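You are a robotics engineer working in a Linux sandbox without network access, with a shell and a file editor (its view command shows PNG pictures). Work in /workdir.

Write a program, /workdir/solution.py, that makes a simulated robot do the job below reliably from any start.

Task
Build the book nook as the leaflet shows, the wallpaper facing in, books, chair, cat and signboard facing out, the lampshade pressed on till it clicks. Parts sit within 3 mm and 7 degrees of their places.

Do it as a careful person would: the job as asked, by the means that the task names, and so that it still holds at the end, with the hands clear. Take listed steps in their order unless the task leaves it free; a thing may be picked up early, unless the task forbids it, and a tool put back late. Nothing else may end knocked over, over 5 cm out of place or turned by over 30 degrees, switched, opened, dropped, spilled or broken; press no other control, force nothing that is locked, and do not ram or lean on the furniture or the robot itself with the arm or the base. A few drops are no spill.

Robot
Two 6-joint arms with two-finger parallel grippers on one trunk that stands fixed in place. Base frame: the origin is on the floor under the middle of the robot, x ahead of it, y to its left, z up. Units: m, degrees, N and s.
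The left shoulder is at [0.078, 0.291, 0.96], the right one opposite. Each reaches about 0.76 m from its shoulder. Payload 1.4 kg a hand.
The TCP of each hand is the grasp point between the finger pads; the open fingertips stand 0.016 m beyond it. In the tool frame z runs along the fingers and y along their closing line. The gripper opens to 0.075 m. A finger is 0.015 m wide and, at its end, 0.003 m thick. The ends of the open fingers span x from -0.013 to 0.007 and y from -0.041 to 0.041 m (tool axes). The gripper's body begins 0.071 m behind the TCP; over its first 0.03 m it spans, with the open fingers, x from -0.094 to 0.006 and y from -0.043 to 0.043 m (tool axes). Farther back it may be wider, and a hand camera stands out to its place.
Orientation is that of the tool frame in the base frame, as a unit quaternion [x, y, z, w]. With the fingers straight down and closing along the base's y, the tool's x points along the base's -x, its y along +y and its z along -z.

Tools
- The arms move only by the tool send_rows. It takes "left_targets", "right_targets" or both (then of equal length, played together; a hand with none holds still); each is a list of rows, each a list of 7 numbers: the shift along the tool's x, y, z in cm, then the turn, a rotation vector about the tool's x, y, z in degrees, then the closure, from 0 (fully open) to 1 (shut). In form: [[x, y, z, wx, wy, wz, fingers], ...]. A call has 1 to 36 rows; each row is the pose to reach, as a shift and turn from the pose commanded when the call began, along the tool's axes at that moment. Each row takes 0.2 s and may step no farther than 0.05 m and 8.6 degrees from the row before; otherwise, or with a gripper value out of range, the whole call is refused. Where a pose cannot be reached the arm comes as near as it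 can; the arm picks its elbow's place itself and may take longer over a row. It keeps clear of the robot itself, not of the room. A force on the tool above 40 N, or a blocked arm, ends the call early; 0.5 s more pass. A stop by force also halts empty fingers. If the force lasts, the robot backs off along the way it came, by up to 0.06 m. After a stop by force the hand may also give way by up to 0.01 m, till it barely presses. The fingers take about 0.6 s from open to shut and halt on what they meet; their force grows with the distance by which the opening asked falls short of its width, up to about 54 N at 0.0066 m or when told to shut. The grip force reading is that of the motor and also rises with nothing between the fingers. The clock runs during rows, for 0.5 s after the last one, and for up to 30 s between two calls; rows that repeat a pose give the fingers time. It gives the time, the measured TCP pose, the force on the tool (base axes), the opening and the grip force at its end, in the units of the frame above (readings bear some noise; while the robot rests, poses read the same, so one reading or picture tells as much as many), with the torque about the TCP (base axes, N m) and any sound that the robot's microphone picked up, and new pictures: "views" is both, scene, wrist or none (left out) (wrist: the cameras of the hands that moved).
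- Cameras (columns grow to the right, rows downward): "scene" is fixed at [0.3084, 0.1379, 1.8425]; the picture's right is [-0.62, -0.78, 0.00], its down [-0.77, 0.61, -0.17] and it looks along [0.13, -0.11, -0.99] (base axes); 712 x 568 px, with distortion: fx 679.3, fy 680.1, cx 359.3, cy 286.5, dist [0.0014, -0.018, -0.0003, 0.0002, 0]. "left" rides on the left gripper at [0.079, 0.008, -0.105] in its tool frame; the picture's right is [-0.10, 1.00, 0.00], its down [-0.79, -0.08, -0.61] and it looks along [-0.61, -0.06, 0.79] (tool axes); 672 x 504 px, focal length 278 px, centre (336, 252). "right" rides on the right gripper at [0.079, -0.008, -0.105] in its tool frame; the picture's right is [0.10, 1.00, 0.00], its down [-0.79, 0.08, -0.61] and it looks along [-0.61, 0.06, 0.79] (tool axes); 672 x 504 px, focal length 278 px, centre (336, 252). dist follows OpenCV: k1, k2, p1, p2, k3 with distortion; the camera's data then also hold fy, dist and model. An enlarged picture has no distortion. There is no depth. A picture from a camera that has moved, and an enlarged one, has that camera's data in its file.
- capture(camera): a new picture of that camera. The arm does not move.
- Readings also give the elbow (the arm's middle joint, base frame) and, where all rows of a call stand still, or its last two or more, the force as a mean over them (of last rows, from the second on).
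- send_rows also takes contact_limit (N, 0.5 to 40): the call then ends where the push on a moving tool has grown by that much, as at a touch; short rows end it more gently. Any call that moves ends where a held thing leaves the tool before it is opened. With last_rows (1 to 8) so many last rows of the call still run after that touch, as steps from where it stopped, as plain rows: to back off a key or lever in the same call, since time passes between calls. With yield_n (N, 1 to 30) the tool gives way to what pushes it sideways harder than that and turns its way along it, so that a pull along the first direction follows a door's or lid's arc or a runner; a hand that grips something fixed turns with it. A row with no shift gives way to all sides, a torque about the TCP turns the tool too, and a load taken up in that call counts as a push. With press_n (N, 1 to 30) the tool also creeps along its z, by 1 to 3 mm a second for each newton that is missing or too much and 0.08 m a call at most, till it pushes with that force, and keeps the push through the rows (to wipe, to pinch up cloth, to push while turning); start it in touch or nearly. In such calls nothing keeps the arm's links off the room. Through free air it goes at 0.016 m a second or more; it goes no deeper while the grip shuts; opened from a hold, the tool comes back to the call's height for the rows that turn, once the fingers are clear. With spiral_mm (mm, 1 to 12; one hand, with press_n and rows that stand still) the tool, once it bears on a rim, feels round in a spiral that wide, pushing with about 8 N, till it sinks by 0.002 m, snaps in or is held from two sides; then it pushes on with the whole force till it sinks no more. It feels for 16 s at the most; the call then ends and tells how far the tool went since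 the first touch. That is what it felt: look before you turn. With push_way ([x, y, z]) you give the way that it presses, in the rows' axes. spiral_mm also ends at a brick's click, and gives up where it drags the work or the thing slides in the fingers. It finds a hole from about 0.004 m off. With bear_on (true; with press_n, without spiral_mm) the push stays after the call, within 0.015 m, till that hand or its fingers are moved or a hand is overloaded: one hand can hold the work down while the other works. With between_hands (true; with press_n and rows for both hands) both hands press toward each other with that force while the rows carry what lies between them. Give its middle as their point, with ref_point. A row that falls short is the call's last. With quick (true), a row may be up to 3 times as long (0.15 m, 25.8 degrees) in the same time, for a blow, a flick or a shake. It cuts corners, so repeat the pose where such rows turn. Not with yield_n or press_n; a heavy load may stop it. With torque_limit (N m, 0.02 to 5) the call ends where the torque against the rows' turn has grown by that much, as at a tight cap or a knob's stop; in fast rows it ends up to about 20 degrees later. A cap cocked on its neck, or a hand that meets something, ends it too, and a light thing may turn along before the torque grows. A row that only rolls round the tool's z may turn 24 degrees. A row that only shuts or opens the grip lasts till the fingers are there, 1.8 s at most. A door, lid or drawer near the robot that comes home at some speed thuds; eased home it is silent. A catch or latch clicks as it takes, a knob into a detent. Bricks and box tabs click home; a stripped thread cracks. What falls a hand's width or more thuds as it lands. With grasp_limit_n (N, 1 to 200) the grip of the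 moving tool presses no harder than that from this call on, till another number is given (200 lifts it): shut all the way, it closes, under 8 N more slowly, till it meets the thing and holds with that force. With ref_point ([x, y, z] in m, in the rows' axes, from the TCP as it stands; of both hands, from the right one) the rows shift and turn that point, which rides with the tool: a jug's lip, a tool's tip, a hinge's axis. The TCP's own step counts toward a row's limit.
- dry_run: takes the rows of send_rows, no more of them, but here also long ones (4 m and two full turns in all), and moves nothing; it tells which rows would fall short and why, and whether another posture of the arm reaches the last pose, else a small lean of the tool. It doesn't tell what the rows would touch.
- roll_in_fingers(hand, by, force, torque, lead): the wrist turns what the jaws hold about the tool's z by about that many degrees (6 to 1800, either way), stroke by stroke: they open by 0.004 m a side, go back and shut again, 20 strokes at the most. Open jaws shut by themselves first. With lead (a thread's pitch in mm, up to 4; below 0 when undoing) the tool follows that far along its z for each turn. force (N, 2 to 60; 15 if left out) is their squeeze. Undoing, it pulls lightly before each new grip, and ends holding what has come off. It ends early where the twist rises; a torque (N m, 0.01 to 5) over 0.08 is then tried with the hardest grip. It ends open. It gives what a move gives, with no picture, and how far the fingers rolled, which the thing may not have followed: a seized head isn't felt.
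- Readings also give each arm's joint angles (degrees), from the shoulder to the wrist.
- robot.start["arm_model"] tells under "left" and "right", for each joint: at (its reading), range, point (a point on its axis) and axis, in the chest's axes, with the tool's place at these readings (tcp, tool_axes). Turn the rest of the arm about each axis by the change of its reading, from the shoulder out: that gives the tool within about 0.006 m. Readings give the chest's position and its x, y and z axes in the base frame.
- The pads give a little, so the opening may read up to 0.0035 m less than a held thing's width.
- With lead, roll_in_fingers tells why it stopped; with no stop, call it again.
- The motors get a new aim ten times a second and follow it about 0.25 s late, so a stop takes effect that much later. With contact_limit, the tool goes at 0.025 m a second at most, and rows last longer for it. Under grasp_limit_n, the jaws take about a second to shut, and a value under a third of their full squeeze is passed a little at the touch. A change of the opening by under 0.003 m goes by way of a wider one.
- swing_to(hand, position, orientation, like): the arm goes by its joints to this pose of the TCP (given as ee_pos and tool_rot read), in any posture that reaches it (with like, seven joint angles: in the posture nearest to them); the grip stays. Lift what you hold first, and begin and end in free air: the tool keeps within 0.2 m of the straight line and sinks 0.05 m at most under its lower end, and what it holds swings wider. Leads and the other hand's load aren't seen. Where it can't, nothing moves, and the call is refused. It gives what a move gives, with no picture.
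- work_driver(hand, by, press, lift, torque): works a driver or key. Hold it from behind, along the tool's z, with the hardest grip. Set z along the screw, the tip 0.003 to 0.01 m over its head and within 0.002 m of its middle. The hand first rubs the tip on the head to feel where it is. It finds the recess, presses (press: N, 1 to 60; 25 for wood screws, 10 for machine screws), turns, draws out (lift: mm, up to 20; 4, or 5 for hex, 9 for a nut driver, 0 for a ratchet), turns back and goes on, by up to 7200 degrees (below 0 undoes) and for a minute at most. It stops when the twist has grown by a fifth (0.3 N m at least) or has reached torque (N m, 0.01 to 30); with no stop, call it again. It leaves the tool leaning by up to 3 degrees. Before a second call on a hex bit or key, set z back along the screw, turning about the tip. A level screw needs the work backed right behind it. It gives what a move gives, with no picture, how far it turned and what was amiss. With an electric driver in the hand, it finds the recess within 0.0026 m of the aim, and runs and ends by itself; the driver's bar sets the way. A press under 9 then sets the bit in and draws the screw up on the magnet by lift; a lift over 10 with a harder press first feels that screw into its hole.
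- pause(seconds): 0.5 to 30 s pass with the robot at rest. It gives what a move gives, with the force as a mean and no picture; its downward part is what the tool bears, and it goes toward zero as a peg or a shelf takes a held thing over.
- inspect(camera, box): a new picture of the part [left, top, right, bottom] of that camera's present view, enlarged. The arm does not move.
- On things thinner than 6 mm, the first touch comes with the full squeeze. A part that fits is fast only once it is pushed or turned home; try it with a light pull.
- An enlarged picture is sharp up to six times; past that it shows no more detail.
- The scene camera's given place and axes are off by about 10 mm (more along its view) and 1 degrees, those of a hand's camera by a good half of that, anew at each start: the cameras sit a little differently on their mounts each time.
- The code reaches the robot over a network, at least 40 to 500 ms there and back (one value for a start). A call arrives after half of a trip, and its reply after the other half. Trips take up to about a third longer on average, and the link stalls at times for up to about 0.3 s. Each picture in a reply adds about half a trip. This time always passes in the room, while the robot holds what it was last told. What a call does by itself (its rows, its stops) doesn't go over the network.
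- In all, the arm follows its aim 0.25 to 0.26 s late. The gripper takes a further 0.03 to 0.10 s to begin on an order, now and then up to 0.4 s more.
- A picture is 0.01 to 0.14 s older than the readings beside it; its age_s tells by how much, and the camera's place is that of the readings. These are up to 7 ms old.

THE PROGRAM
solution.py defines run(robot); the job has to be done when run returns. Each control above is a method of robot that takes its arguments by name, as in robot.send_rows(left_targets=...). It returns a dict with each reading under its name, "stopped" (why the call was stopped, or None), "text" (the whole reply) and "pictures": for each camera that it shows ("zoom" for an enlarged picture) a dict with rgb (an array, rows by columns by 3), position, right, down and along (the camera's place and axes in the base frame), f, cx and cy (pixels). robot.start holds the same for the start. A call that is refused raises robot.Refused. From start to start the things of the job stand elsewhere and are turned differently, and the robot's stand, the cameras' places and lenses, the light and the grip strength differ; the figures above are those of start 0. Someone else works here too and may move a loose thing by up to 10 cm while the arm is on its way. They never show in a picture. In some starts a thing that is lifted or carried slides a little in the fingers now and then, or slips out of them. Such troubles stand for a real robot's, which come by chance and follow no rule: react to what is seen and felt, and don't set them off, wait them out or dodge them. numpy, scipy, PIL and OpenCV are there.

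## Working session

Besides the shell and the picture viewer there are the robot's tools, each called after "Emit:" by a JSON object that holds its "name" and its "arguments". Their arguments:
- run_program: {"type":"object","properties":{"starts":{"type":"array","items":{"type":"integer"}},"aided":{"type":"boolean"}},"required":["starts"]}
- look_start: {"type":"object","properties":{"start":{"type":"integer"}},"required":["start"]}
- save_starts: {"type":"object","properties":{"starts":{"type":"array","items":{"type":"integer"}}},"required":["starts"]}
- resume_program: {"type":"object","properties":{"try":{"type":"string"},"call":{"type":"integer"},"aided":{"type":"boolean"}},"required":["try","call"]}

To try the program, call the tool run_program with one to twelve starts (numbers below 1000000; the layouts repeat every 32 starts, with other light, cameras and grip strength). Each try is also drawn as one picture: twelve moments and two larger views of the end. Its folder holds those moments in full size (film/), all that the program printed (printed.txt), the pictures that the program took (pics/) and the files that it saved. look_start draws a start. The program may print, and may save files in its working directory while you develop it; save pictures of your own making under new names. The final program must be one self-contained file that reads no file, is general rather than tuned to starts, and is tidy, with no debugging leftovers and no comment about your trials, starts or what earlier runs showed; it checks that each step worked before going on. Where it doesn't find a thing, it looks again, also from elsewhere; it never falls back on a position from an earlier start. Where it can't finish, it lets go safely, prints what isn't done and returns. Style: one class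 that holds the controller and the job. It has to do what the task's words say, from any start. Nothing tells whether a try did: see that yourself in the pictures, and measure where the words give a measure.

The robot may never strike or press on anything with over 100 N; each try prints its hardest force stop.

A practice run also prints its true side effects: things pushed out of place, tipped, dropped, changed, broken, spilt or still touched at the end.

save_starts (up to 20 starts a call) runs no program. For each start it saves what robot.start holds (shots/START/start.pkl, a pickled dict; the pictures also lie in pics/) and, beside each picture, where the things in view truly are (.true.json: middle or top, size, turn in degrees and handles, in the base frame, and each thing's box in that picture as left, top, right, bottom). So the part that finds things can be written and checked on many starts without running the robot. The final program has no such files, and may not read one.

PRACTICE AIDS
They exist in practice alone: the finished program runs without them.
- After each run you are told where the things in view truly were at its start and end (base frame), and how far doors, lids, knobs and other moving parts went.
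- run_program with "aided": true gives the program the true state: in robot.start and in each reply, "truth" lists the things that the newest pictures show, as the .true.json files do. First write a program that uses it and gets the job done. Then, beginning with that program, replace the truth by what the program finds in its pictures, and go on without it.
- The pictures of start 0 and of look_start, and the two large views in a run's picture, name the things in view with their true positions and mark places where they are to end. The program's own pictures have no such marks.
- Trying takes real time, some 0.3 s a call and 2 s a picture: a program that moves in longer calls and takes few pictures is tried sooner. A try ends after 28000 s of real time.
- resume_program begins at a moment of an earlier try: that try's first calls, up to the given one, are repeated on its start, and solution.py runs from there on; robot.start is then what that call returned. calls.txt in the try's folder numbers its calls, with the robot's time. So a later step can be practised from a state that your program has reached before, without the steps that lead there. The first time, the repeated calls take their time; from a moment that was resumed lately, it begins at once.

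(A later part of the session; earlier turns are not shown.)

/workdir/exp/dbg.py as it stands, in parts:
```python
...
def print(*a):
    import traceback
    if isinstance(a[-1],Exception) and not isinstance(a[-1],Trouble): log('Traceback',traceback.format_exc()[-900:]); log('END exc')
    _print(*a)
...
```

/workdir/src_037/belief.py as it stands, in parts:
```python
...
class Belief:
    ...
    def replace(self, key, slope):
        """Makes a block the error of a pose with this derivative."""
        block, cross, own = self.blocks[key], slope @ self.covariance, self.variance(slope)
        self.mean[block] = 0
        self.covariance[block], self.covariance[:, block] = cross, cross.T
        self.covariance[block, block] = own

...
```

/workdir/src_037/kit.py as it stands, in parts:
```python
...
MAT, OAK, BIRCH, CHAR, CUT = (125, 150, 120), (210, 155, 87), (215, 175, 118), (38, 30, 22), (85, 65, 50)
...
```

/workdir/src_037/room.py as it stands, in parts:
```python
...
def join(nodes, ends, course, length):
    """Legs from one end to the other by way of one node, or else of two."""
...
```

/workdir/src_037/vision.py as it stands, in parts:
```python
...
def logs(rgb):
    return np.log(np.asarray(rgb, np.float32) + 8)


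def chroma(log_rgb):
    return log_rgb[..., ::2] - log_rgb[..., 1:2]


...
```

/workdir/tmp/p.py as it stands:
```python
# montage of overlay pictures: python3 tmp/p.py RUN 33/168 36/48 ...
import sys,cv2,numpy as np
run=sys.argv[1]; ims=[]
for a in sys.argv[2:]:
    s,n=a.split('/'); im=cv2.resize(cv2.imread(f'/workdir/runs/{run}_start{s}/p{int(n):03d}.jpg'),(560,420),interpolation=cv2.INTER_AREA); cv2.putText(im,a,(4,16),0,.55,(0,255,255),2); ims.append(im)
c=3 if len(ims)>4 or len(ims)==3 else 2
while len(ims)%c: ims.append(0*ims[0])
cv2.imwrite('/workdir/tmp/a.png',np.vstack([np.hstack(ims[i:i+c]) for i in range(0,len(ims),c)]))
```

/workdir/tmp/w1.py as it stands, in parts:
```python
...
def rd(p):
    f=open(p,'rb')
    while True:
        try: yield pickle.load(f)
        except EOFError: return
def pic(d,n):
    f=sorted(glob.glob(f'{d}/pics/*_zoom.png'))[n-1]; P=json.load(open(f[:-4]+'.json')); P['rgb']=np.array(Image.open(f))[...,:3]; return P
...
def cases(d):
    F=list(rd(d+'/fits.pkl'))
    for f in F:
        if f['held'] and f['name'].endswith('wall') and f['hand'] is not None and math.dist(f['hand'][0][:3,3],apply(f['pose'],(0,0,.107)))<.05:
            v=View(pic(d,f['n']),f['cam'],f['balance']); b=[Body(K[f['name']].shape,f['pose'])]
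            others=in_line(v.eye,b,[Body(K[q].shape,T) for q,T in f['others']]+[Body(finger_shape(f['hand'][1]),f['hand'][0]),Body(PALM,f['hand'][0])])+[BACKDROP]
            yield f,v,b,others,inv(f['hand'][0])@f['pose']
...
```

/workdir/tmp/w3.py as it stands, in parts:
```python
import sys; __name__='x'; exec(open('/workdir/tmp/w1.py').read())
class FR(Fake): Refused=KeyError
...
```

View /workdir/tmp/b.png

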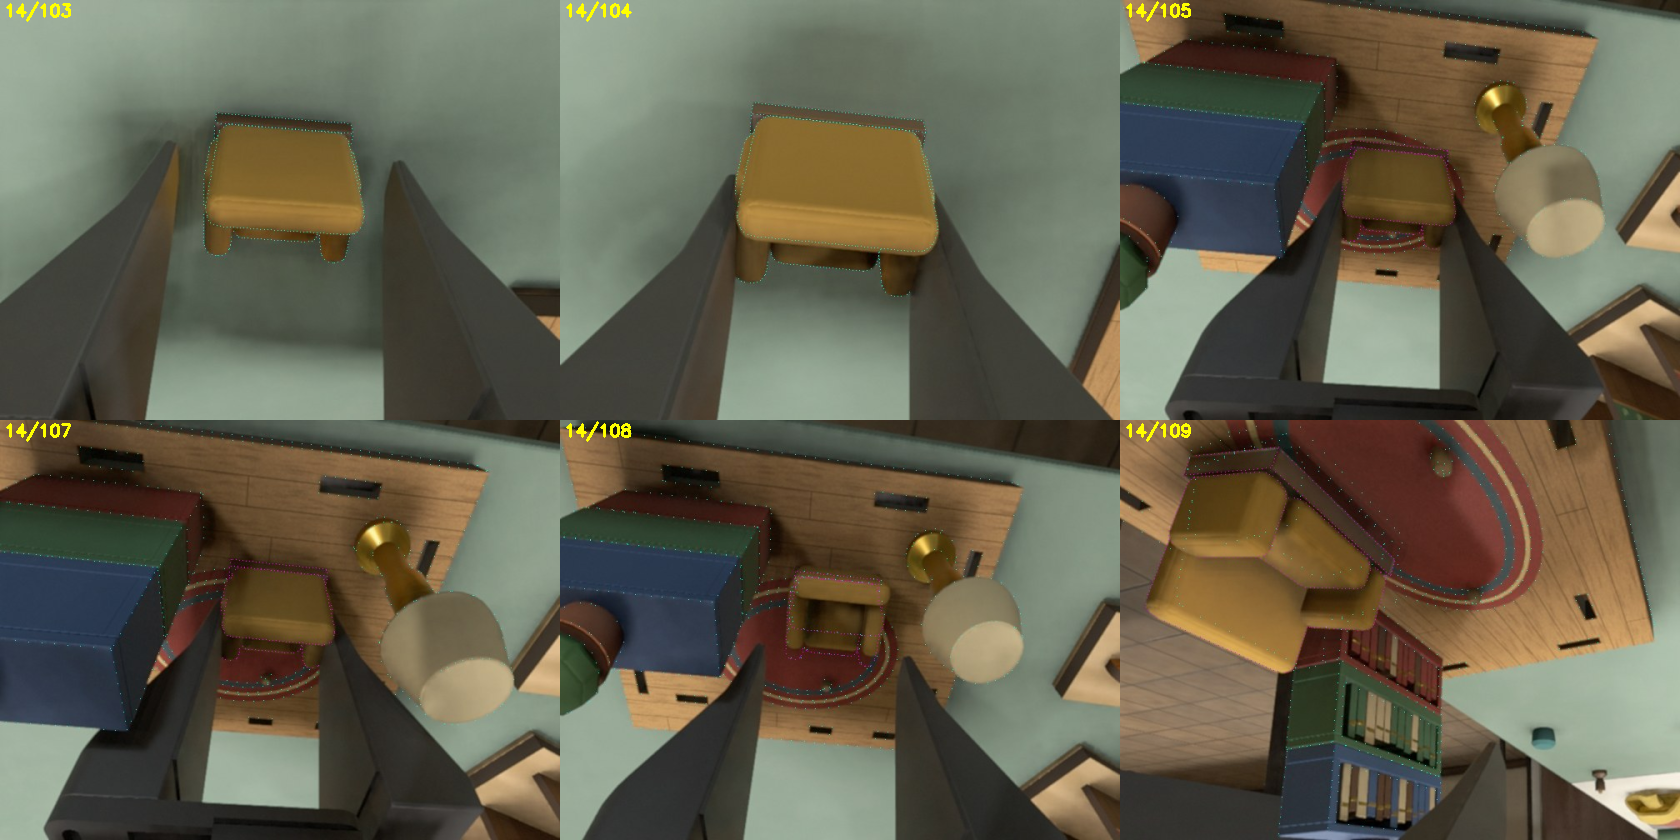

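View /workdir/tmp/a.png

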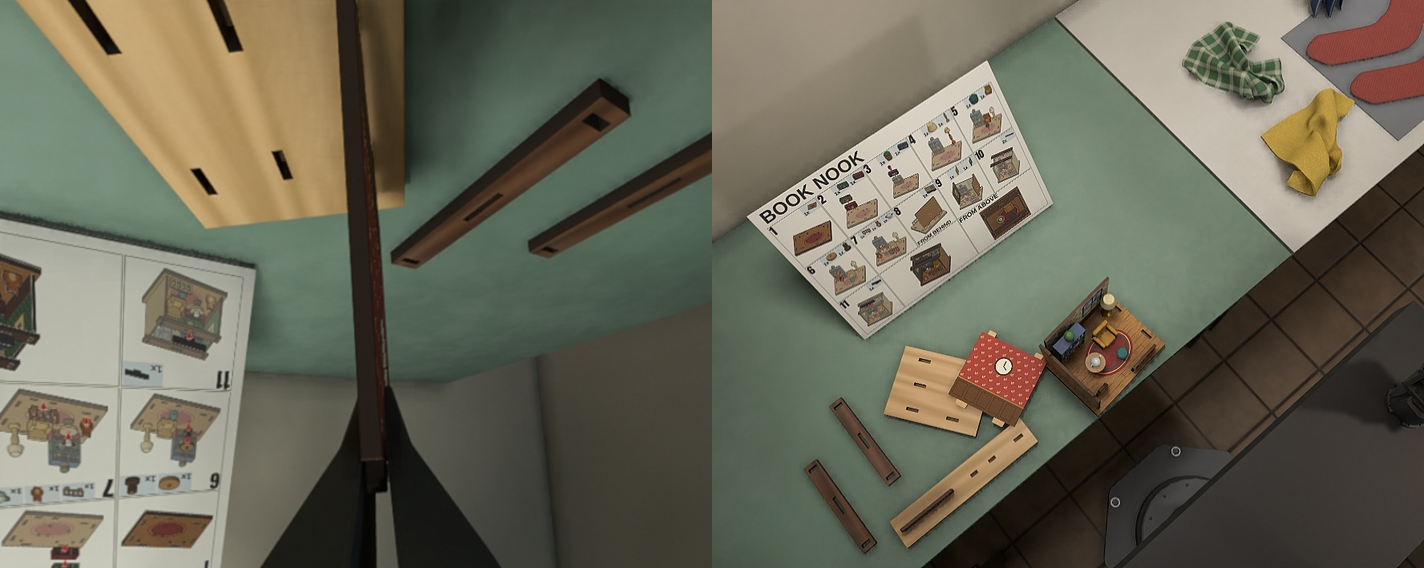

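```bash
cd /workdir && awk '/> mount back beam/{f=1} f' runs/037_start15/log.txt | grep -a "look\|WATCH\|> take\|> mount\|APPROVE\|TROUBLE" | head -64 | cut -c1-170
```

```text
> mount back beam gap 22.7 in hand [ -2.8   0.  -20.8  35.3  -0.1 176.4] t1056 c525 cpu83
    look p207 back beam before [ 0.8 -1.  25.1 -0.1 -3.5  0.2] after [ 1.6 -1.2 24.2 -0.3 -3.8  0.3] 
    look p208 back beam before [ 3.2 -1.1 19.2  0.5  3.3 -0.1] after [ 3.4 -0.5 18.9  0.5  3.2 -0.3] 
    look p209 back beam before [-3.2 -2.2  8.2 -0.6  0.8  0.3] after [ 0.6 -1.8  8.9 -0.7  0.2  0.3] 
    look p210 back beam before [-4.5 -0.6 17.5  0.5 -5.1  0.1] after [-6.2 -0.6 17.8  0.4 -5.4  0.3] 
    look p211 back beam before [-1.7 -2.2  8.8 -0.8  0.8  0.1] after [-2.8 -2.3  9.  -0.9  0.1 -0. ] 
    WATCH p211 back beam before [-2.5 -2.3 25.  -0.8 -0.   0.1] after [-2.5 -2.3 25.  -0.8 -0.   0.1]
    look p212 back beam before [ 3.5 -0.  19.2  0.6  3.   0.3] after [ 3.6  0.6 18.9  0.7  2.9  0.2] 
    look p213 back beam before [-2.1 -1.6  2.4 -0.2  0.6 -0. ] after [ 1.1 -1.   2.7 -0.3 -0.8 -0.2] 
    APPROVE p214 back beam True [ 1.3 -0.5  1.3 -0.2  0.4 -0. ]
> take left front beam lean 15 head 180 skew 0 [ 429.3  549.1  740.  -150.2] t1128 c553 cpu88
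> mount front beam gap 22.6 in hand [ -1.5  -0.1 -19.6  23.9  -0.5 178.3] t1142 c560 cpu88
    look p218 front beam before [-1.  -0.8 28.3 -0.4 -2.3  0.1] after [-1.9 -0.4 28.7 -0.7 -2.5  0.1] 
    look p219 front beam before [-4.  -0.6 17.9  0.4 -4.5 -0.1] after [-3.6 -0.8 17.7  0.4 -4.7 -0.1] 
    look p220 front beam before [-2.7 -3.1  8.8 -1.   0.8  0.2] after [-4.1 -2.3  9.2 -1.1  0.1 -0.1] 
    look p221 front beam before [-3.  -0.5 17.2  0.4 -4.4 -0.2] after [-2.3 -0.8 17.3  0.3 -4.7 -0.1] 
    look p222 front beam before [-2.2 -2.8  9.2 -0.9  0.8 -0. ] after [-2.4 -2.2  9.5 -0.9  0.2 -0.1] 
    WATCH p222 front beam before [-2.1 -2.  24.7 -0.7  0.  -0.1] after [-2.1 -2.  24.7 -0.7  0.  -0.1]
    look p223 front beam before [-2.9  0.2 18.1  0.3 -4.5 -0.2] after [-2.7  0.2 18.1  0.3 -4.7 -0.2] 
    look p224 front beam before [-1.6 -2.5  9.2 -1.   0.6  0.4] after [-2.7 -2.1  9.5 -1.1  0.1  0.2] 
    look p225 front beam before [-3.3 -2.2 18.2  0.3 -4.6  0.2] after [-2.9 -3.1 18.5  0.2 -4.8  0.3] 
    look p226 front beam before [-2.3 -4.6  9.3 -1.   0.6  0.1] after [-2.7 -4.   9.6 -1.1  0.  -0.2] 
    look p227 front beam before [-2.7  1.5 17.   0.5 -4.7  0.2] after [-2.4  0.6 17.1  0.4 -4.8  0.3] 
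    look p228 front beam before [-1.4 -1.6  9.7 -1.5  0.9  0.2] after [-2.2 -1.1  9.6 -1.4  0.1 -0. ] 
    WATCH p228 front beam before [-1.7 -0.9 24.9 -1.2 -0.  -0. ] after [-1.7 -0.9 24.9 -1.2 -0.  -0. ]
    look p229 front beam before [-2.4  0.3 17.7  0.4 -4.5 -0.2] after [-1.1 -0.2 17.8  0.4 -4.8  0. ] 
    look p230 front beam before [-3.3 -0.4 16.9  0.6 -4.5  0. ] after [-3.4 -0.1 16.7  0.5 -4.5  0. ] 
    look p231 front beam before [-2.5 -2.1  9.  -0.9  0.8  0.1] after [-3.2 -2.4  9.6 -1.   0.1 -0. ] 
    look p232 front beam before [-2.2 -3.4 17.1  0.3 -4.5  0.1] after [-1.9 -3.7 17.1  0.3 -4.8  0.2] 
    look p233 front beam before [-1.4 -6.   9.4 -1.4  0.7  0.1] after [-2.  -5.8  9.7 -1.4 -0.   0. ] 
    look p234 front beam before [-2.9  3.  16.8  0.3 -4.5  0. ] after [-2.   2.8 17.   0.2 -4.7  0.2] 
    look p235 front beam before [-3.7  0.   9.4 -0.7  0.9  0.1] after [-2.6 -0.   9.5 -0.7  0.1  0.2] 
!! TROUBLE the front beam does not go into its seat t1334 c637 p237
> take left front beam lean 22.5 head 180 skew 0 [579.9 100.5 740.  150. ] t1345 c641 cpu101
> mount front beam gap 22.7 in hand [ -1.5  -0.  -20.   35.   -0.2 176.5] t1361 c649 cpu102
    look p242 front beam before [ 1.  -1.4 28.  -0.4 -2.7  0.1] after [ 1.4 -2.3 28.4 -0.7 -2.9  0. ] 
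    look p243 front beam before [-1.8  0.9 16.9  0.7 -4.7 -0.1] after [-1.4  0.3 17.2  0.5 -4.8  0.1] 
    look p244 front beam before [-3.6 -0.8 18.8  0.5 -4.5  0. ] after [-3.4 -1.1 19.   0.3 -4.6  0. ] 
    look p245 front beam before [-2.2 -2.5  9.1 -1.2  0.9  0.2] after [-2.6 -2.5  9.6 -1.2  0.1  0.2] 
    look p246 front beam before [-2.3  0.4 16.8  0.6 -4.8  0.2] after [-1.9  0.2 16.9  0.4 -5.1  0.3] 
    look p247 front beam before [-2.6 -3.2  9.6 -1.2  0.8  0.3] after [-2.4 -3.   9.7 -1.1  0.1  0.3] 
    WATCH p247 front beam before [-2.4 -2.7 25.7 -0.7 -0.1  0.2] after [-2.4 -2.7 25.7 -0.7 -0.1  0.2]
    look p248 front beam before [-2.2 -0.4 16.9  0.6 -4.8  0.2] after [-2.1 -0.7 17.1  0.4 -5.   0.2] 
    look p249 front beam before [-3.  -2.9  9.5 -1.3  0.8  0.1] after [-2.2 -3.3  9.7 -1.2  0.1  0.2] 
    look p250 front beam before [-3.  -1.7 16.6  0.5 -4.7  0.2] after [-2.7 -2.  16.5  0.3 -5.   0.1] 
    look p251 front beam before [-3.7 -5.   9.2 -1.   0.8  0.2] after [-3.5 -4.6  9.7 -0.9  0.1  0.2] 
    look p252 front beam before [-2.1  1.8 16.9  0.6 -4.8 -0.1] after [-2.3  1.3 17.   0.3 -5.   0. ] 
    look p253 front beam before [-2.2 -1.4  9.5 -1.2  1.   0.2] after [-2.6 -1.2  9.7 -1.3  0.2  0.2] 
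    WATCH p254 front beam before [-2.4 -0.8 24.9 -1.  -0.   0.3] after [-3.4 -1.1 25.1 -0.7 -0.   0.1]
    look p255 front beam before [-1.8  0.9 17.   0.7 -4.9 -0. ] after [-0.6  0.6 16.6  0.5 -5.2  0.2] 
    look p256 front beam before [-3.5  0.3 18.2  0.7 -4.5 -0. ] after [-3.2  0.2 17.8  0.5 -4.6 -0.1] 
    look p257 front beam before [-2.8 -2.2  8.9 -0.8  0.7  0.3] after [-2.4 -2.1  9.6 -0.9 -0.   0.3] 
    look p258 front beam before [-3.7 -2.4 15.8  0.7 -4.6 -0.2] after [-3.3 -3.1 16.1  0.4 -4.9 -0.1] 
    look p259 front beam before [-2.3 -5.2  9.4 -1.   1.   0.3] after [-3.  -4.7  9.7 -1.1  0.1  0.1] 
    look p260 front beam before [-2.7  3.1 16.8  0.7 -4.6 -0.1] after [-2.1  2.5 16.7  0.7 -4.8 -0. ] 
    look p261 front beam before [-2.4 -0.1  9.4 -1.1  0.9  0.3] after [-2.3 -0.   9.6 -1.1  0.1  0.4] 
!! TROUBLE the front beam does not go into its seat t1573 c734 p263
> take left front beam lean 30 head 180 skew 0 [579.5 100.6 740.  150. ] t1584 c738 cpu116
> mount front beam gap 22.6 in hand [ -4.4  -0.  -19.6  47.    0.  173.7] t1599 c746 cpu116
    look p268 front beam before [ 0.1 -2.6 27.6 -0.2 -3.1  0.4] after [ 0.1 -3.  28.2 -0.6 -3.4  0.2] 
    look p269 front beam before [-1.7  0.9 16.8  0.6 -4.7  0. ] after [-1.4  0.7 16.9  0.5 -4.8 -0. ] 
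    look p270 front beam before [-3.2 -1.  17.8  0.6 -4.7  0.1] after [-3.2 -1.  17.8  0.6 -4.8  0.1] 
    look p271 front beam before [-4.  -2.7  9.2 -0.6  1.   0.1] after [-2.7 -2.5  9.5 -0.6  0.1  0.4] 
    look p272 front beam before [-2.5  0.4 16.4  0.7 -4.9 -0.1] after [-2.9 -0.  16.7  0.6 -5.  -0.2] 
```

```bash
cd /workdir && awk '/> take .* footstool/{f=1} f' runs/037_start20/log.txt | head -24 | cut -c1-170; echo; awk '/> take .* table disc/{f=1} f' runs/037_start75/log.txt | head -22 | cut -c1-170; python3 tmp/p.py 037 20/158 20/162 20/165 75/148 75/151 75/154
```

```text
> take right footstool lean 7.5 head 15 skew 0 [347.9 -77.3 740.   -0. ] t661 c340 cpu67
      fit p158 r footstool 0.50 n170 d [ 0.1  1.6 -0.2  0.2 -0.1  0.1] sd [1.7 1.7 1.2 0.3 0.3 0.3] 0.0s
      fit p158 r footstool 0.49 n170 d [ 0.2  1.6 -0.2  0.1 -0.   0. ] sd [5.3 5.3 1.2 0.3 0.3 0.3] 0.0s
!! TROUBLE the footstool is not where it was t669 c342 p158
> review t671 c343 cpu67
  > explore ['footstool'] t678 c345 cpu67
      fit p161 r footstool 0.91 n106 d [ 0.6  5.1 -4.6 -0.4  0.4  0. ] sd [2.5 5.1 1.5 0.2 0.3 0.3] 0.0s
    recognise footstool 1.45 [345.8 -85.8 740.    0. ]
      fit p161 r footstool 0.90 n106 d [ 1.1  7.2 -4.6 -0.4  0.4  0. ] sd [2.5 5.1 1.5 0.2 0.3 0.3] 0.0s
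> take right footstool lean 7.5 head 30 skew 0 [348.  -80.7 739.9   0. ] t686 c348 cpu68
      fit p162 r footstool 0.35 n139 d [-0.1  6.  -0.1  0.2 -0.1  0.1] sd [2.5 3.  1.2 0.3 0.3 0.3] 0.0s
      fit p162 r footstool 0.34 n139 d [-0.   6.  -0.1  0.1 -0.   0. ] sd [5.6 5.8 1.2 0.3 0.3 0.3] 0.0s
!! TROUBLE the footstool is not where it was t692 c350 p162
> review t694 c351 cpu68
      fit p164 s footstool 0.98 n26 d [-4.4  4.9 -0.  -0.   0.  -0. ] sd [2.8 3.7 0.6 0.1 0.1 0.1] 0.0s
    recognise footstool 1.32 [347.9 -77.3 740.    0. ]
      fit p164 s footstool 0.94 n26 d [-0.01  0.04 -0.01 -0.    0.    0.  ] sd [2.7 3.7 0.6 0.1 0.1 0.1] 0.0s
  > explore [] t701 c354 cpu69
> take right footstool lean 7.5 head 0 skew 0 [347.9 -77.3 740.    0. ] t701 c354 cpu69
      fit p165 r footstool 0.51 n180 d [ 0.3  2.1 -0.3  0.2 -0.1  0.1] sd [1.7 1.7 1.2 0.3 0.3 0.3] 0.0s
      fit p165 r footstool 0.51 n172 d [ 0.4  2.1 -0.5  0.1  0.   0. ] sd [5.3 5.3 1.2 0.3 0.3 0.3] 0.0s
!! TROUBLE the footstool is not where it was t710 c356 p165
> review t712 c357 cpu70
      fit p167 s footstool 0.94 n26 d [-4.5  5.1 -0.  -0.   0.   0. ] sd [2.8 3.7 0.6 0.1 0.1 0.1] 0.0s

> take left table disc lean 37.5 head 315 skew 0 [431.1 -45.2 740.   -0. ] t893 c371 cpu97
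      fit p148 l table disc 0.58 n198 d [ 0.1 -1.9  2.8 -0.4 -0.4 -0.2] sd [1.8 1.8 1.8 0.3 0.3 0.3] 0.0s
      fit p148 l table disc 0.58 n198 d [ 0.1 -1.9  2.8 -0.4 -0.5 -0. ] sd [5.3 5.3 1.8 0.3 0.3 0.3] 0.0s
!! TROUBLE the table disc is not where it was t899 c373 p148
> review t902 c374 cpu97
      fit p150 s table disc 0.93 n103 d [-0.6 -4.  -0.6  0.  -0.  -0. ] sd [2.7 2.7 0.6 0.1 0.1 0.1] 0.0s
    recognise table disc 1.53 [431.1 -45.2 740.   -0. ]
      fit p150 s table disc 0.94 n103 d [ 0.1 -0.2 -0.7  0.  -0.  -0. ] sd [2.7 2.7 0.6 0.1 0.1 0.1] 0.0s
  > explore [] t912 c378 cpu98
> take left table disc lean 37.5 head 330 skew 0 [431.1 -45.3 740.   -0. ] t912 c378 cpu98
      fit p151 l table disc 0.56 n196 d [ 0.5 -1.7  3.7 -0.4 -0.5 -0. ] sd [1.7 1.8 1.8 0.3 0.3 0.3] 0.0s
      fit p151 l table disc 0.57 n196 d [ 0.5 -1.7  3.7 -0.5 -0.6  0.1] sd [5.3 5.3 1.8 0.3 0.3 0.3] 0.0s
!! TROUBLE the table disc is not where it was t925 c381 p151
> review t928 c382 cpu98
      fit p153 s table disc 0.94 n103 d [-0.8 -4.  -0.6  0.  -0.  -0. ] sd [2.7 2.7 0.6 0.1 0.1 0.1] 0.0s
    recognise table disc 1.54 [431.1 -45.2 740.   -0. ]
      fit p153 s table disc 0.94 n103 d [ 0.  -0.1 -0.6  0.  -0.  -0. ] sd [2.7 2.7 0.6 0.1 0.1 0.1] 0.0s
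  > explore [] t938 c386 cpu99
> take left table disc lean 37.5 head 345 skew 0 [431.1 -45.2 740.   -0. ] t938 c386 cpu99
      fit p154 l table disc 0.60 n195 d [-0.  -1.4  2.2 -0.2 -0.5 -0. ] sd [1.7 1.9 1.8 0.3 0.2 0.3] 0.0s
      fit p154 l table disc 0.60 n195 d [-0.  -1.4  2.3 -0.3 -0.5  0.1] sd [5.3 5.3 1.8 0.3 0.2 0.3] 0.0s
!! TROUBLE the table disc is not where it was t950 c389 p154
```

View /workdir/tmp/a.png

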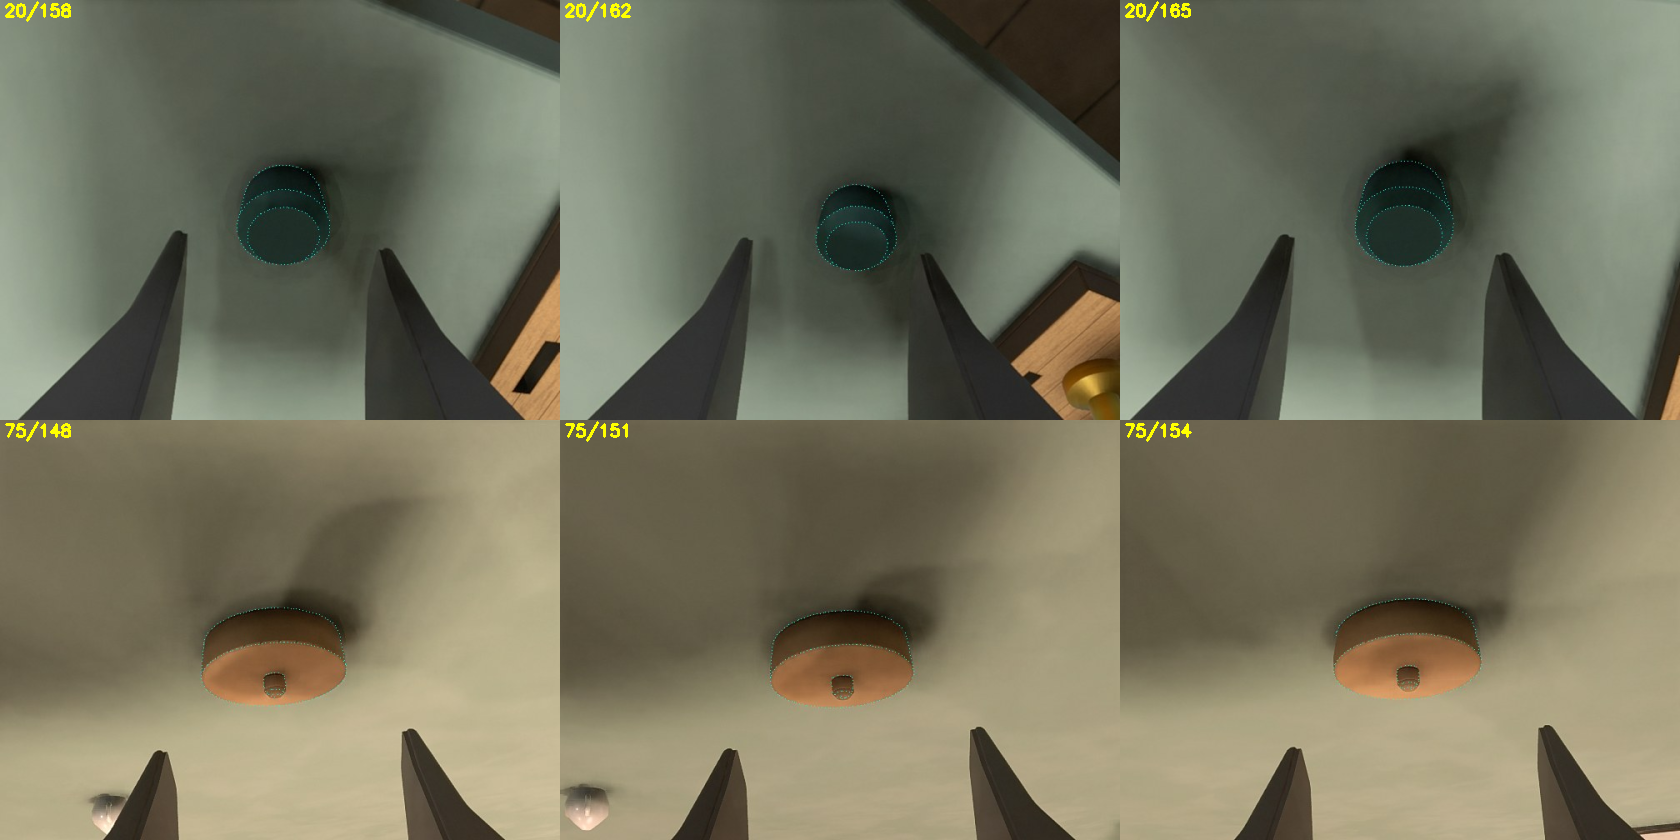

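```bash
cd /workdir && cat > tmp/x1.py <<'EOF'
import sys; __name__='x'; exec(open('/workdir/tmp/w1.py').read())
for d in sorted(glob.glob('/workdir/runs/037_start*')+glob.glob('/workdir/runs/036_start*')):
    B={}
    for f in rd(d+'/fits.pkl'): B.setdefault(f['eye'],f['balance'])
    out=[]
    for e in ('scene','left','right'):
        if e in B:
            ms=[]
            fs=[f for f in rd(d+'/fits.pkl') if f['eye']==e and not f['held'] and abs(f['pose'][2,3]-.74)<.004 and f['name']!='leaflet']
            for f in fs[::max(1,len(fs)//4)][:4]:
                l=logs(pic(d,f['n'])['rgb'][::4,::4]).reshape(-1,3); l=l[l.mean(1)>np.percentile(l.mean(1),40)]
                ms.append(np.median(chroma(l+B[e])-chroma(logs(MAT)),0))
            out.append(f'{e[0]} bal {chroma(B[e]).round(2)} rest {np.array(ms).round(2).T.tolist()}'.replace('000000','')[:150] if ms else '')
            out[-1]=f'{e[0]} bal{chroma(B[e])} res r'+' '.join(f'{m[0]:.2f}' for m in ms)+' b'+' '.join(f'{m[1]:.2f}' for m in ms)
    print(d[-11:],' | '.join(out))
EOF
python3 tmp/x1.py
```

```text
036_start14 s bal[-0.01 -0.1 ] res r-0.01 -0.01 -0.01 -0.00 b-0.01 0.00 -0.00 0.00
036_start15 s bal[-0.11 -0.02] res r0.01 0.17 0.01 0.01 b0.00 0.08 0.01 0.00 | l bal[ 0.01 -0.05] res r0.02 0.01 0.02 0.01 b0.00 0.00 0.01 0.00 | r bal[-0.06 -0.05] res r0.00 0.00 0.00 -0.00 b0.01 -0.00 -0.00 -0.01
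036_start16 s bal[-0.03 -0.04] res r0.02 0.03 0.03 0.02 b0.01 0.02 0.02 0.02 | l bal[-0.07 -0.06] res r0.00 -0.02 -0.00 -0.02 b-0.01 -0.01 -0.01 -0.01 | r bal[-0.06 -0.06] res r-0.01 -0.01 -0.01 -0.01 b-0.02 -0.02 -0.01 -0.02
036_start17 s bal[-0.01 -0.08] res r0.01 0.01 0.01 0.01 b0.00 0.01 0.00 0.00 | l bal[-0.03 -0.07] res r0.01 0.01 0.02 -0.00 b-0.01 -0.00 -0.00 0.00 | r bal[-0.04 -0.06] res r-0.00 -0.00 0.01 0.00 b-0.01 -0.00 -0.00 -0.01
036_start18 s bal[-0.04 -0.07] res r0.01 0.01 0.01 0.01 b0.00 0.02 0.01 0.02 | l bal[-0.07 -0.04] res r0.01 0.00 -0.00 0.01 b-0.00 -0.00 -0.00 0.00 | r bal[-0.04 -0.05] res r0.00 0.00 0.00 -0.00 b-0.01 -0.01 -0.01 -0.00
036_start19 s bal[-0.02 -0.04] res r0.02 0.03 0.02 0.02 b0.01 0.02 0.02 0.02 | l bal[-0.04 -0.05] res r0.01 -0.01 0.01 0.02 b-0.00 -0.00 -0.00 -0.01 | r bal[-0.01 -0.06] res r0.01 0.00 0.01 0.00 b0.00 -0.01 0.01 -0.01
036_start20 s bal[-0.05 -0.02] res r0.04 0.02 0.02 0.03 b0.01 0.02 0.02 0.02 | l bal[-0.04 -0.02] res r0.04 0.01 0.01 0.00 b0.01 0.02 0.01 0.01 | r bal[-0.08 -0.06] res r0.00 0.00 0.00 0.00 b-0.00 -0.01 -0.01 -0.01
036_start21 
037_start14 s bal[-0.01 -0.1 ] res r-0.00 -0.01 -0.01 -0.01 b-0.01 -0.01 -0.00 -0.01 | l bal[-0.05 -0.06] res r-0.00 0.30 -0.00 0.00 b-0.01 -0.02 -0.01 -0.01 | r bal[-0.04 -0.05] res r-0.01 -0.01 -0.00 -0.00 b-0.01 -0.01 -0.01 -0.01
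037_start15 s bal[-0.11 -0.02] res r0.01 0.17 0.01 0.01 b0.00 0.08 0.01 0.00 | l bal[ 0.   -0.05] res r0.02 0.06 0.16 0.27 b0.00 -0.01 0.01 -0.03 | r bal[-0.06 -0.04] res r0.00 0.15 0.01 0.02 b0.01 0.01 0.00 -0.01
037_start19 s bal[-0.02 -0.04] res r0.02 0.02 0.02 0.02 b0.01 0.02 0.02 0.01 | l bal[-0.03 -0.04] res r0.01 0.01 0.02 0.01 b0.00 0.00 0.00 -0.00 | r bal[-0.01 -0.06] res r0.01 0.00 0.01 0.01 b0.00 0.00 0.00 -0.00
037_start20 s bal[-0.05 -0.02] res r0.02 0.02 0.03 0.01 b0.01 0.02 0.03 0.01 | l bal[-0.04 -0.02] res r0.01 0.29 0.02 0.01 b0.02 0.00 0.00 0.01 | r bal[-0.08 -0.05] res r-0.00 0.00 0.00 0.01 b-0.01 0.00 -0.00 0.00
037_start21 s bal[-0.07 -0.05] res r b
037_start49 s bal[-0.05 -0.06] res r0.00 0.00 0.00 0.00 b0.00 0.00 0.00 0.00 | l bal[-0.01 -0.07] res r-0.02 0.00 -0.01 -0.01 b-0.01 -0.01 -0.01 -0.01 | r bal[-0.07 -0.03] res r-0.00 -0.00 0.00 0.00 b-0.01 -0.00 0.00 -0.00
037_start64 s bal[-0.05 -0.02] res r0.02 0.01 0.01 0.01 b0.00 0.01 0.01 0.01 | l bal[-0.04 -0.02] res r0.01 -0.00 -0.00 0.01 b-0.00 0.00 -0.01 0.00 | r bal[-0.02 -0.03] res r0.01 0.02 0.01 0.01 b0.01 0.01 0.01 0.00
037_start68 s bal[-0.1   0.01] res r0.02 0.02 0.02 0.02 b0.01 0.01 0.01 0.01 | l bal[-0.03 -0.05] res r0.00 0.00 0.00 0.03 b-0.00 -0.01 -0.00 -0.03 | r bal[-0.02 -0.05] res r-0.01 -0.01 -0.00 -0.01 b-0.00 -0.00 -0.00 -0.00
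037_start70 s bal[-0.   -0.09] res r0.02 0.02 0.02 0.01 b0.01 0.01 0.01 0.01 | l bal[ 0.03 -0.07] res r0.01 0.02 0.02 0.01 b0.01 0.02 0.02 -0.00 | r bal[ 0.01 -0.08] res r0.01 0.01 0.17 0.01 b-0.01 -0.00 -0.00 -0.01
037_start71 s bal[-0.01 -0.04] res r0.02 0.01 0.01 0.01 b0.01 0.01 0.01 0.01 | l bal[-0.03 -0.06] res r0.01 0.01 -0.00 0.00 b-0.01 -0.01 -0.02 -0.01 | r bal[-0.05 -0.05] res r0.00 -0.00 -0.01 -0.00 b-0.00 -0.00 -0.01 -0.01
037_start72 s bal[-0.07 -0.02] res r0.02 0.02 0.01 0.01 b0.00 0.00 0.01 0.01 | l bal[-0.02 -0.06] res r0.00 0.02 0.03 -0.00 b-0.00 -0.00 -0.00 0.00 | r bal[-0.02 -0.05] res r0.00 0.00 0.00 0.03 b-0.01 -0.00 -0.01 -0.00
037_start75 s bal[-0.05 -0.03] res r0.02 0.01 0.01 0.01 b0.01 0.02 0.01 0.02 | l bal[0. 0.] res r0.25 0.26 0.23 0.25 b-0.06 -0.08 -0.08 -0.07 | r bal[ 0.   -0.07] res r0.00 -0.00 0.00 0.00 b-0.00 -0.00 -0.01 -0.01
```

```bash
cd /workdir && awk '/> take left front beam/{n++} n>=6' runs/037_start15/log.txt | grep -a "look\|WATCH\|> take\|> mount\|APPROVE\|TROUBLE" | head -26 | cut -c1-150; grep -a "fit p22[01] \|fit p235 \|fit p254 " runs/037_start15/log.txt | cut -c1-150; python3 - <<'EOF'
import cv2,numpy as np
d='/workdir/runs/037_start15/'
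cv2.imwrite('/workdir/tmp/a.png',np.vstack([np.hstack([cv2.resize(cv2.imread(d+f'p{n:03d}.jpg'),(840,630),interpolation=cv2.INTER_CUBIC) for n in r]) for r in ((221,235),(254,214))]))
EOF
```

```text
> take left front beam lean 43 head 180 skew 0 [580.3 -48.9 740.1 119.8] t2033 c918 cpu145
> mount front beam gap 22.7 in hand [  -9.6    0.   -20.8  -66.4    0.  -167.1] t2051 c927 cpu145
    look p316 front beam before [-0.1  2.  26.3 -0.   3.1  0.3] after [-0.4  2.3 26.5  0.1  3.   0.6] 
    look p317 front beam before [-2.6 -0.1 17.  -0.6 -3.2  0.2] after [-3.3 -0.3 17.6 -0.6 -3.3  0.3] 
    look p318 front beam before [-5.5 -2.2  9.3 -0.8  1.7 -0.2] after [-2.3 -2.6  9.1 -0.7 -0.   0.2] 
    look p319 front beam before [-3.1  0.2 18.6 -0.7 -3.1 -0.1] after [-4.4  0.2 18.8 -0.7 -3.  -0.2] 
    look p320 front beam before [-5.2 -1.6  9.6 -0.5  1.7 -0.1] after [-3.6 -2.3  9.1 -0.3  0.1  0.1] 
    WATCH p321 front beam before [-3.3 -2.5 26.7 -0.4  0.2  0.2] after [-5.6 -2.9 25.7 -0.7  0.3 -0.1]
    look p322 front beam before [-3.2 -0.  16.9 -0.8 -3.5  0.1] after [-3.8  0.7 17.9 -0.5 -3.5  0.2] 
    look p323 front beam before [-5.  -2.2  8.9 -0.3  1.8 -0.1] after [-2.1 -2.4  9.1 -0.3  0.1  0.3] 
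    look p324 front beam before [-3.1 -0.4 16.5 -0.6 -3.2  0.1] after [-4.4 -0.2 16.7 -0.5 -3.1 -0.2] 
    look p325 front beam before [-3.  -1.3 16.9 -0.6 -3.5  0. ] after [-3.4 -0.9 17.  -0.5 -3.5 -0.1] 
    look p326 front beam before [-5.5 -3.2  9.4 -0.4  1.7 -0.4] after [-4.1 -3.1  9.2 -0.3  0.4 -0.3] 
    look p327 front beam before [-3.5  1.4 18.3 -1.  -3.2 -0.1] after [-4.5  1.7 18.8 -0.9 -3.3 -0.2] 
    look p328 front beam before [-5.7 -0.9  9.7 -0.5  1.9  0. ] after [-5.  -0.5  9.5 -0.2  0.8 -0.3] 
    WATCH p329 front beam before [-6.  -0.7 26.4 -0.3  0.9 -0.5] after [-8.6 -1.  25.6 -0.5  0.4 -0.7]
    look p330 front beam before [-3.5  0.8 16.9 -0.5 -3.4 -0.1] after [-3.3  1.  17.1 -0.4 -3.5  0.2] 
    look p331 front beam before [-5.5 -1.9  8.6 -0.6  1.7 -0.4] after [-5.  -2.1  8.5 -0.5  1.8 -0.2] UNSEEN
    look p332 front beam before [-3.1 -2.9 17.9 -1.  -3.7  0.1] after [-2.7 -2.5 18.5 -1.  -5.1  0. ] 
    look p333 front beam before [-6.9 -4.8  9.1 -0.2  1.9 -0.4] after [-5.9 -6.4  7.2  0.1 -0.8  0.4] 
    look p334 front beam before [-3.2  3.7 16.9  0.  -4.  -0.2] after [-4.1  4.  16.6  0.1 -4.   0.1] 
    look p335 front beam before [-4.   0.7  3.1 -0.5  1.5 -0.6] after [-2.2 -0.4  2.9 -0.3  1.4 -0.3] UNSEEN
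    APPROVE p336 front beam True [ 0.9  0.3  0.3 -0.2  0.5 -0.7]
> take left signboard lean 22.5 head 180 skew 0 [ 430.   421.3  754.7 -104.6] t2262 c1006 cpu159
> mount signboard gap 4 in hand [  -5.2   -0.   -25.7  -34.8   -0.2 -176.5] t2276 c1013 cpu159
    look p340 signboard before [-2.  -1.2 27.2  0.  -2.8 -0. ] after [-2.  -1.7 24.1  0.5 -2.7 -0.1] 
      fit p220 l floor 0.60 n428 d [ 1.  -0.4 -0.3  0.2  0.2  0.3] sd [1.3 1.4 0.9 0.2 0.2 0.3] 0.1s
      fit p220 l floor 0.61 n429 d [ 1.  -0.4 -0.3  0.2  0.2  0.3] sd [4.2 4.2 0.9 0.2 0.2 2. ] 0.1s
      fit p220 l floor 0.61 n428 d [ 1.  -0.5 -0.3  0.1  0.2  0.3] sd [20.  20.   0.9  0.2  0.2  6. ] 0.2s
      fit p220 l window wall 0.85 n70 d [ 0.14 -0.31 -0.17 -0.32 -0.07 -0.27] sd [0.6 0.5 0.3 2.5 0.2 0.5] 0.0s
      fit p220 l front beam 0.90 n240 d [ 0.1 -0.  -0.   0.1 -0.7  0.1] sd [0.29 0.17 0.26 0.38 0.23 0.13] 0.0s
      fit p220 l front beam 0.89 n240 d [ 0.2 -0.   0.1  0.2 -0.8  0.1] sd [1.3 0.5 2.6 2.  6.  3.6] 0.1s
      fit p220 l front beam 0.89 n240 d [ 0.2 -0.   0.1  0.2 -0.8  0.1] sd [1.3 0.5 6.1 2.  6.  3.6] 0.1s
      fit p221 l floor 0.64 n465 d [-0.8  0.4 -0.   0.   0.  -0.1] sd [1.1 1.1 0.8 0.2 0.2 0.2] 0.1s
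      fit p221 l floor 0.63 n475 d [-0.9  0.4  0.   0.1 -0.  -0.2] sd [4.1 4.2 0.8 0.2 0.2 2. ] 0.2s
      fit p221 l floor 0.64 n464 d [-0.8  0.4  0.   0.1 -0.  -0.2] sd [20.  20.   0.8  0.2  0.2  6. ] 0.2s
      fit p221 l window wall 0.79 n78 d [ 0.44  0.06 -0.08  0.05 -0.   -0.02] sd [0.37 0.39 0.35 0.38 0.18 0.3 ] 0.0s
      fit p221 l window wall 0.83 n65 d [ 0.5  -0.23 -0.12 -0.28 -0.08 -0.03] sd [0.6 0.6 0.4 2.5 0.3 0.6] 0.0s
      fit p221 l front beam 0.92 n241 d [ 0.23  0.01  0.21 -0.09 -0.21  0.02] sd [0.28 0.17 0.25 0.37 0.23 0.13] 0.0s
      fit p235 l floor 0.63 n408 d [-1.1  0.1 -0.1  0.1  0.  -0. ] sd [1.1 1.3 0.9 0.2 0.2 0.3] 0.1s
      fit p235 l floor 0.62 n405 d [-1.1  0.1 -0.1  0.1 -0.  -0.1] sd [4.2 4.2 0.9 0.2 0.2 2. ] 0.1s
      fit p235 l floor 0.60 n402 d [-0.9  0.2 -0.1  0.1 -0.  -0. ] sd [20.  20.   0.9  0.2  0.2  6. ] 0.2s
      fit p235 l window wall 0.90 n66 d [ 0.8 -0.1 -0.2 -0.  -0.  -0.1] sd [0.6 0.5 0.3 2.5 0.2 0.5] 0.0s
      fit p235 l front beam 0.92 n235 d [ 0.2 -0.   0.1  0.1 -0.8  0. ] sd [0.26 0.17 0.21 0.32 0.23 0.13] 0.0s
      fit p254 r floor 0.84 n332 d [-0.5  2.6 -0.4  0.1 -0.1 -0.2] sd [2.1 2.3 2.1 0.3 0.2 0.3] 0.1s
      fit p254 r window wall 0.74 n177 d [ 0.7 -0.3  0.4  0.3 -0.1  0. ] sd [0.43 0.36 0.36 0.31 0.19 0.37] 0.0s
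      fit p254 r window wall 0.72 n173 d [ 1.2 -0.4  0.3  0.2 -0.3  0. ] sd [0.7 0.6 0.4 2.5 0.3 0.6] 0.0s
      fit p254 r front beam 0.93 n236 d [-1.  -0.3  0.2  0.4 -0.  -0.3] sd [1.7 0.6 1.6 0.4 2.  0.3] 0.0s
```

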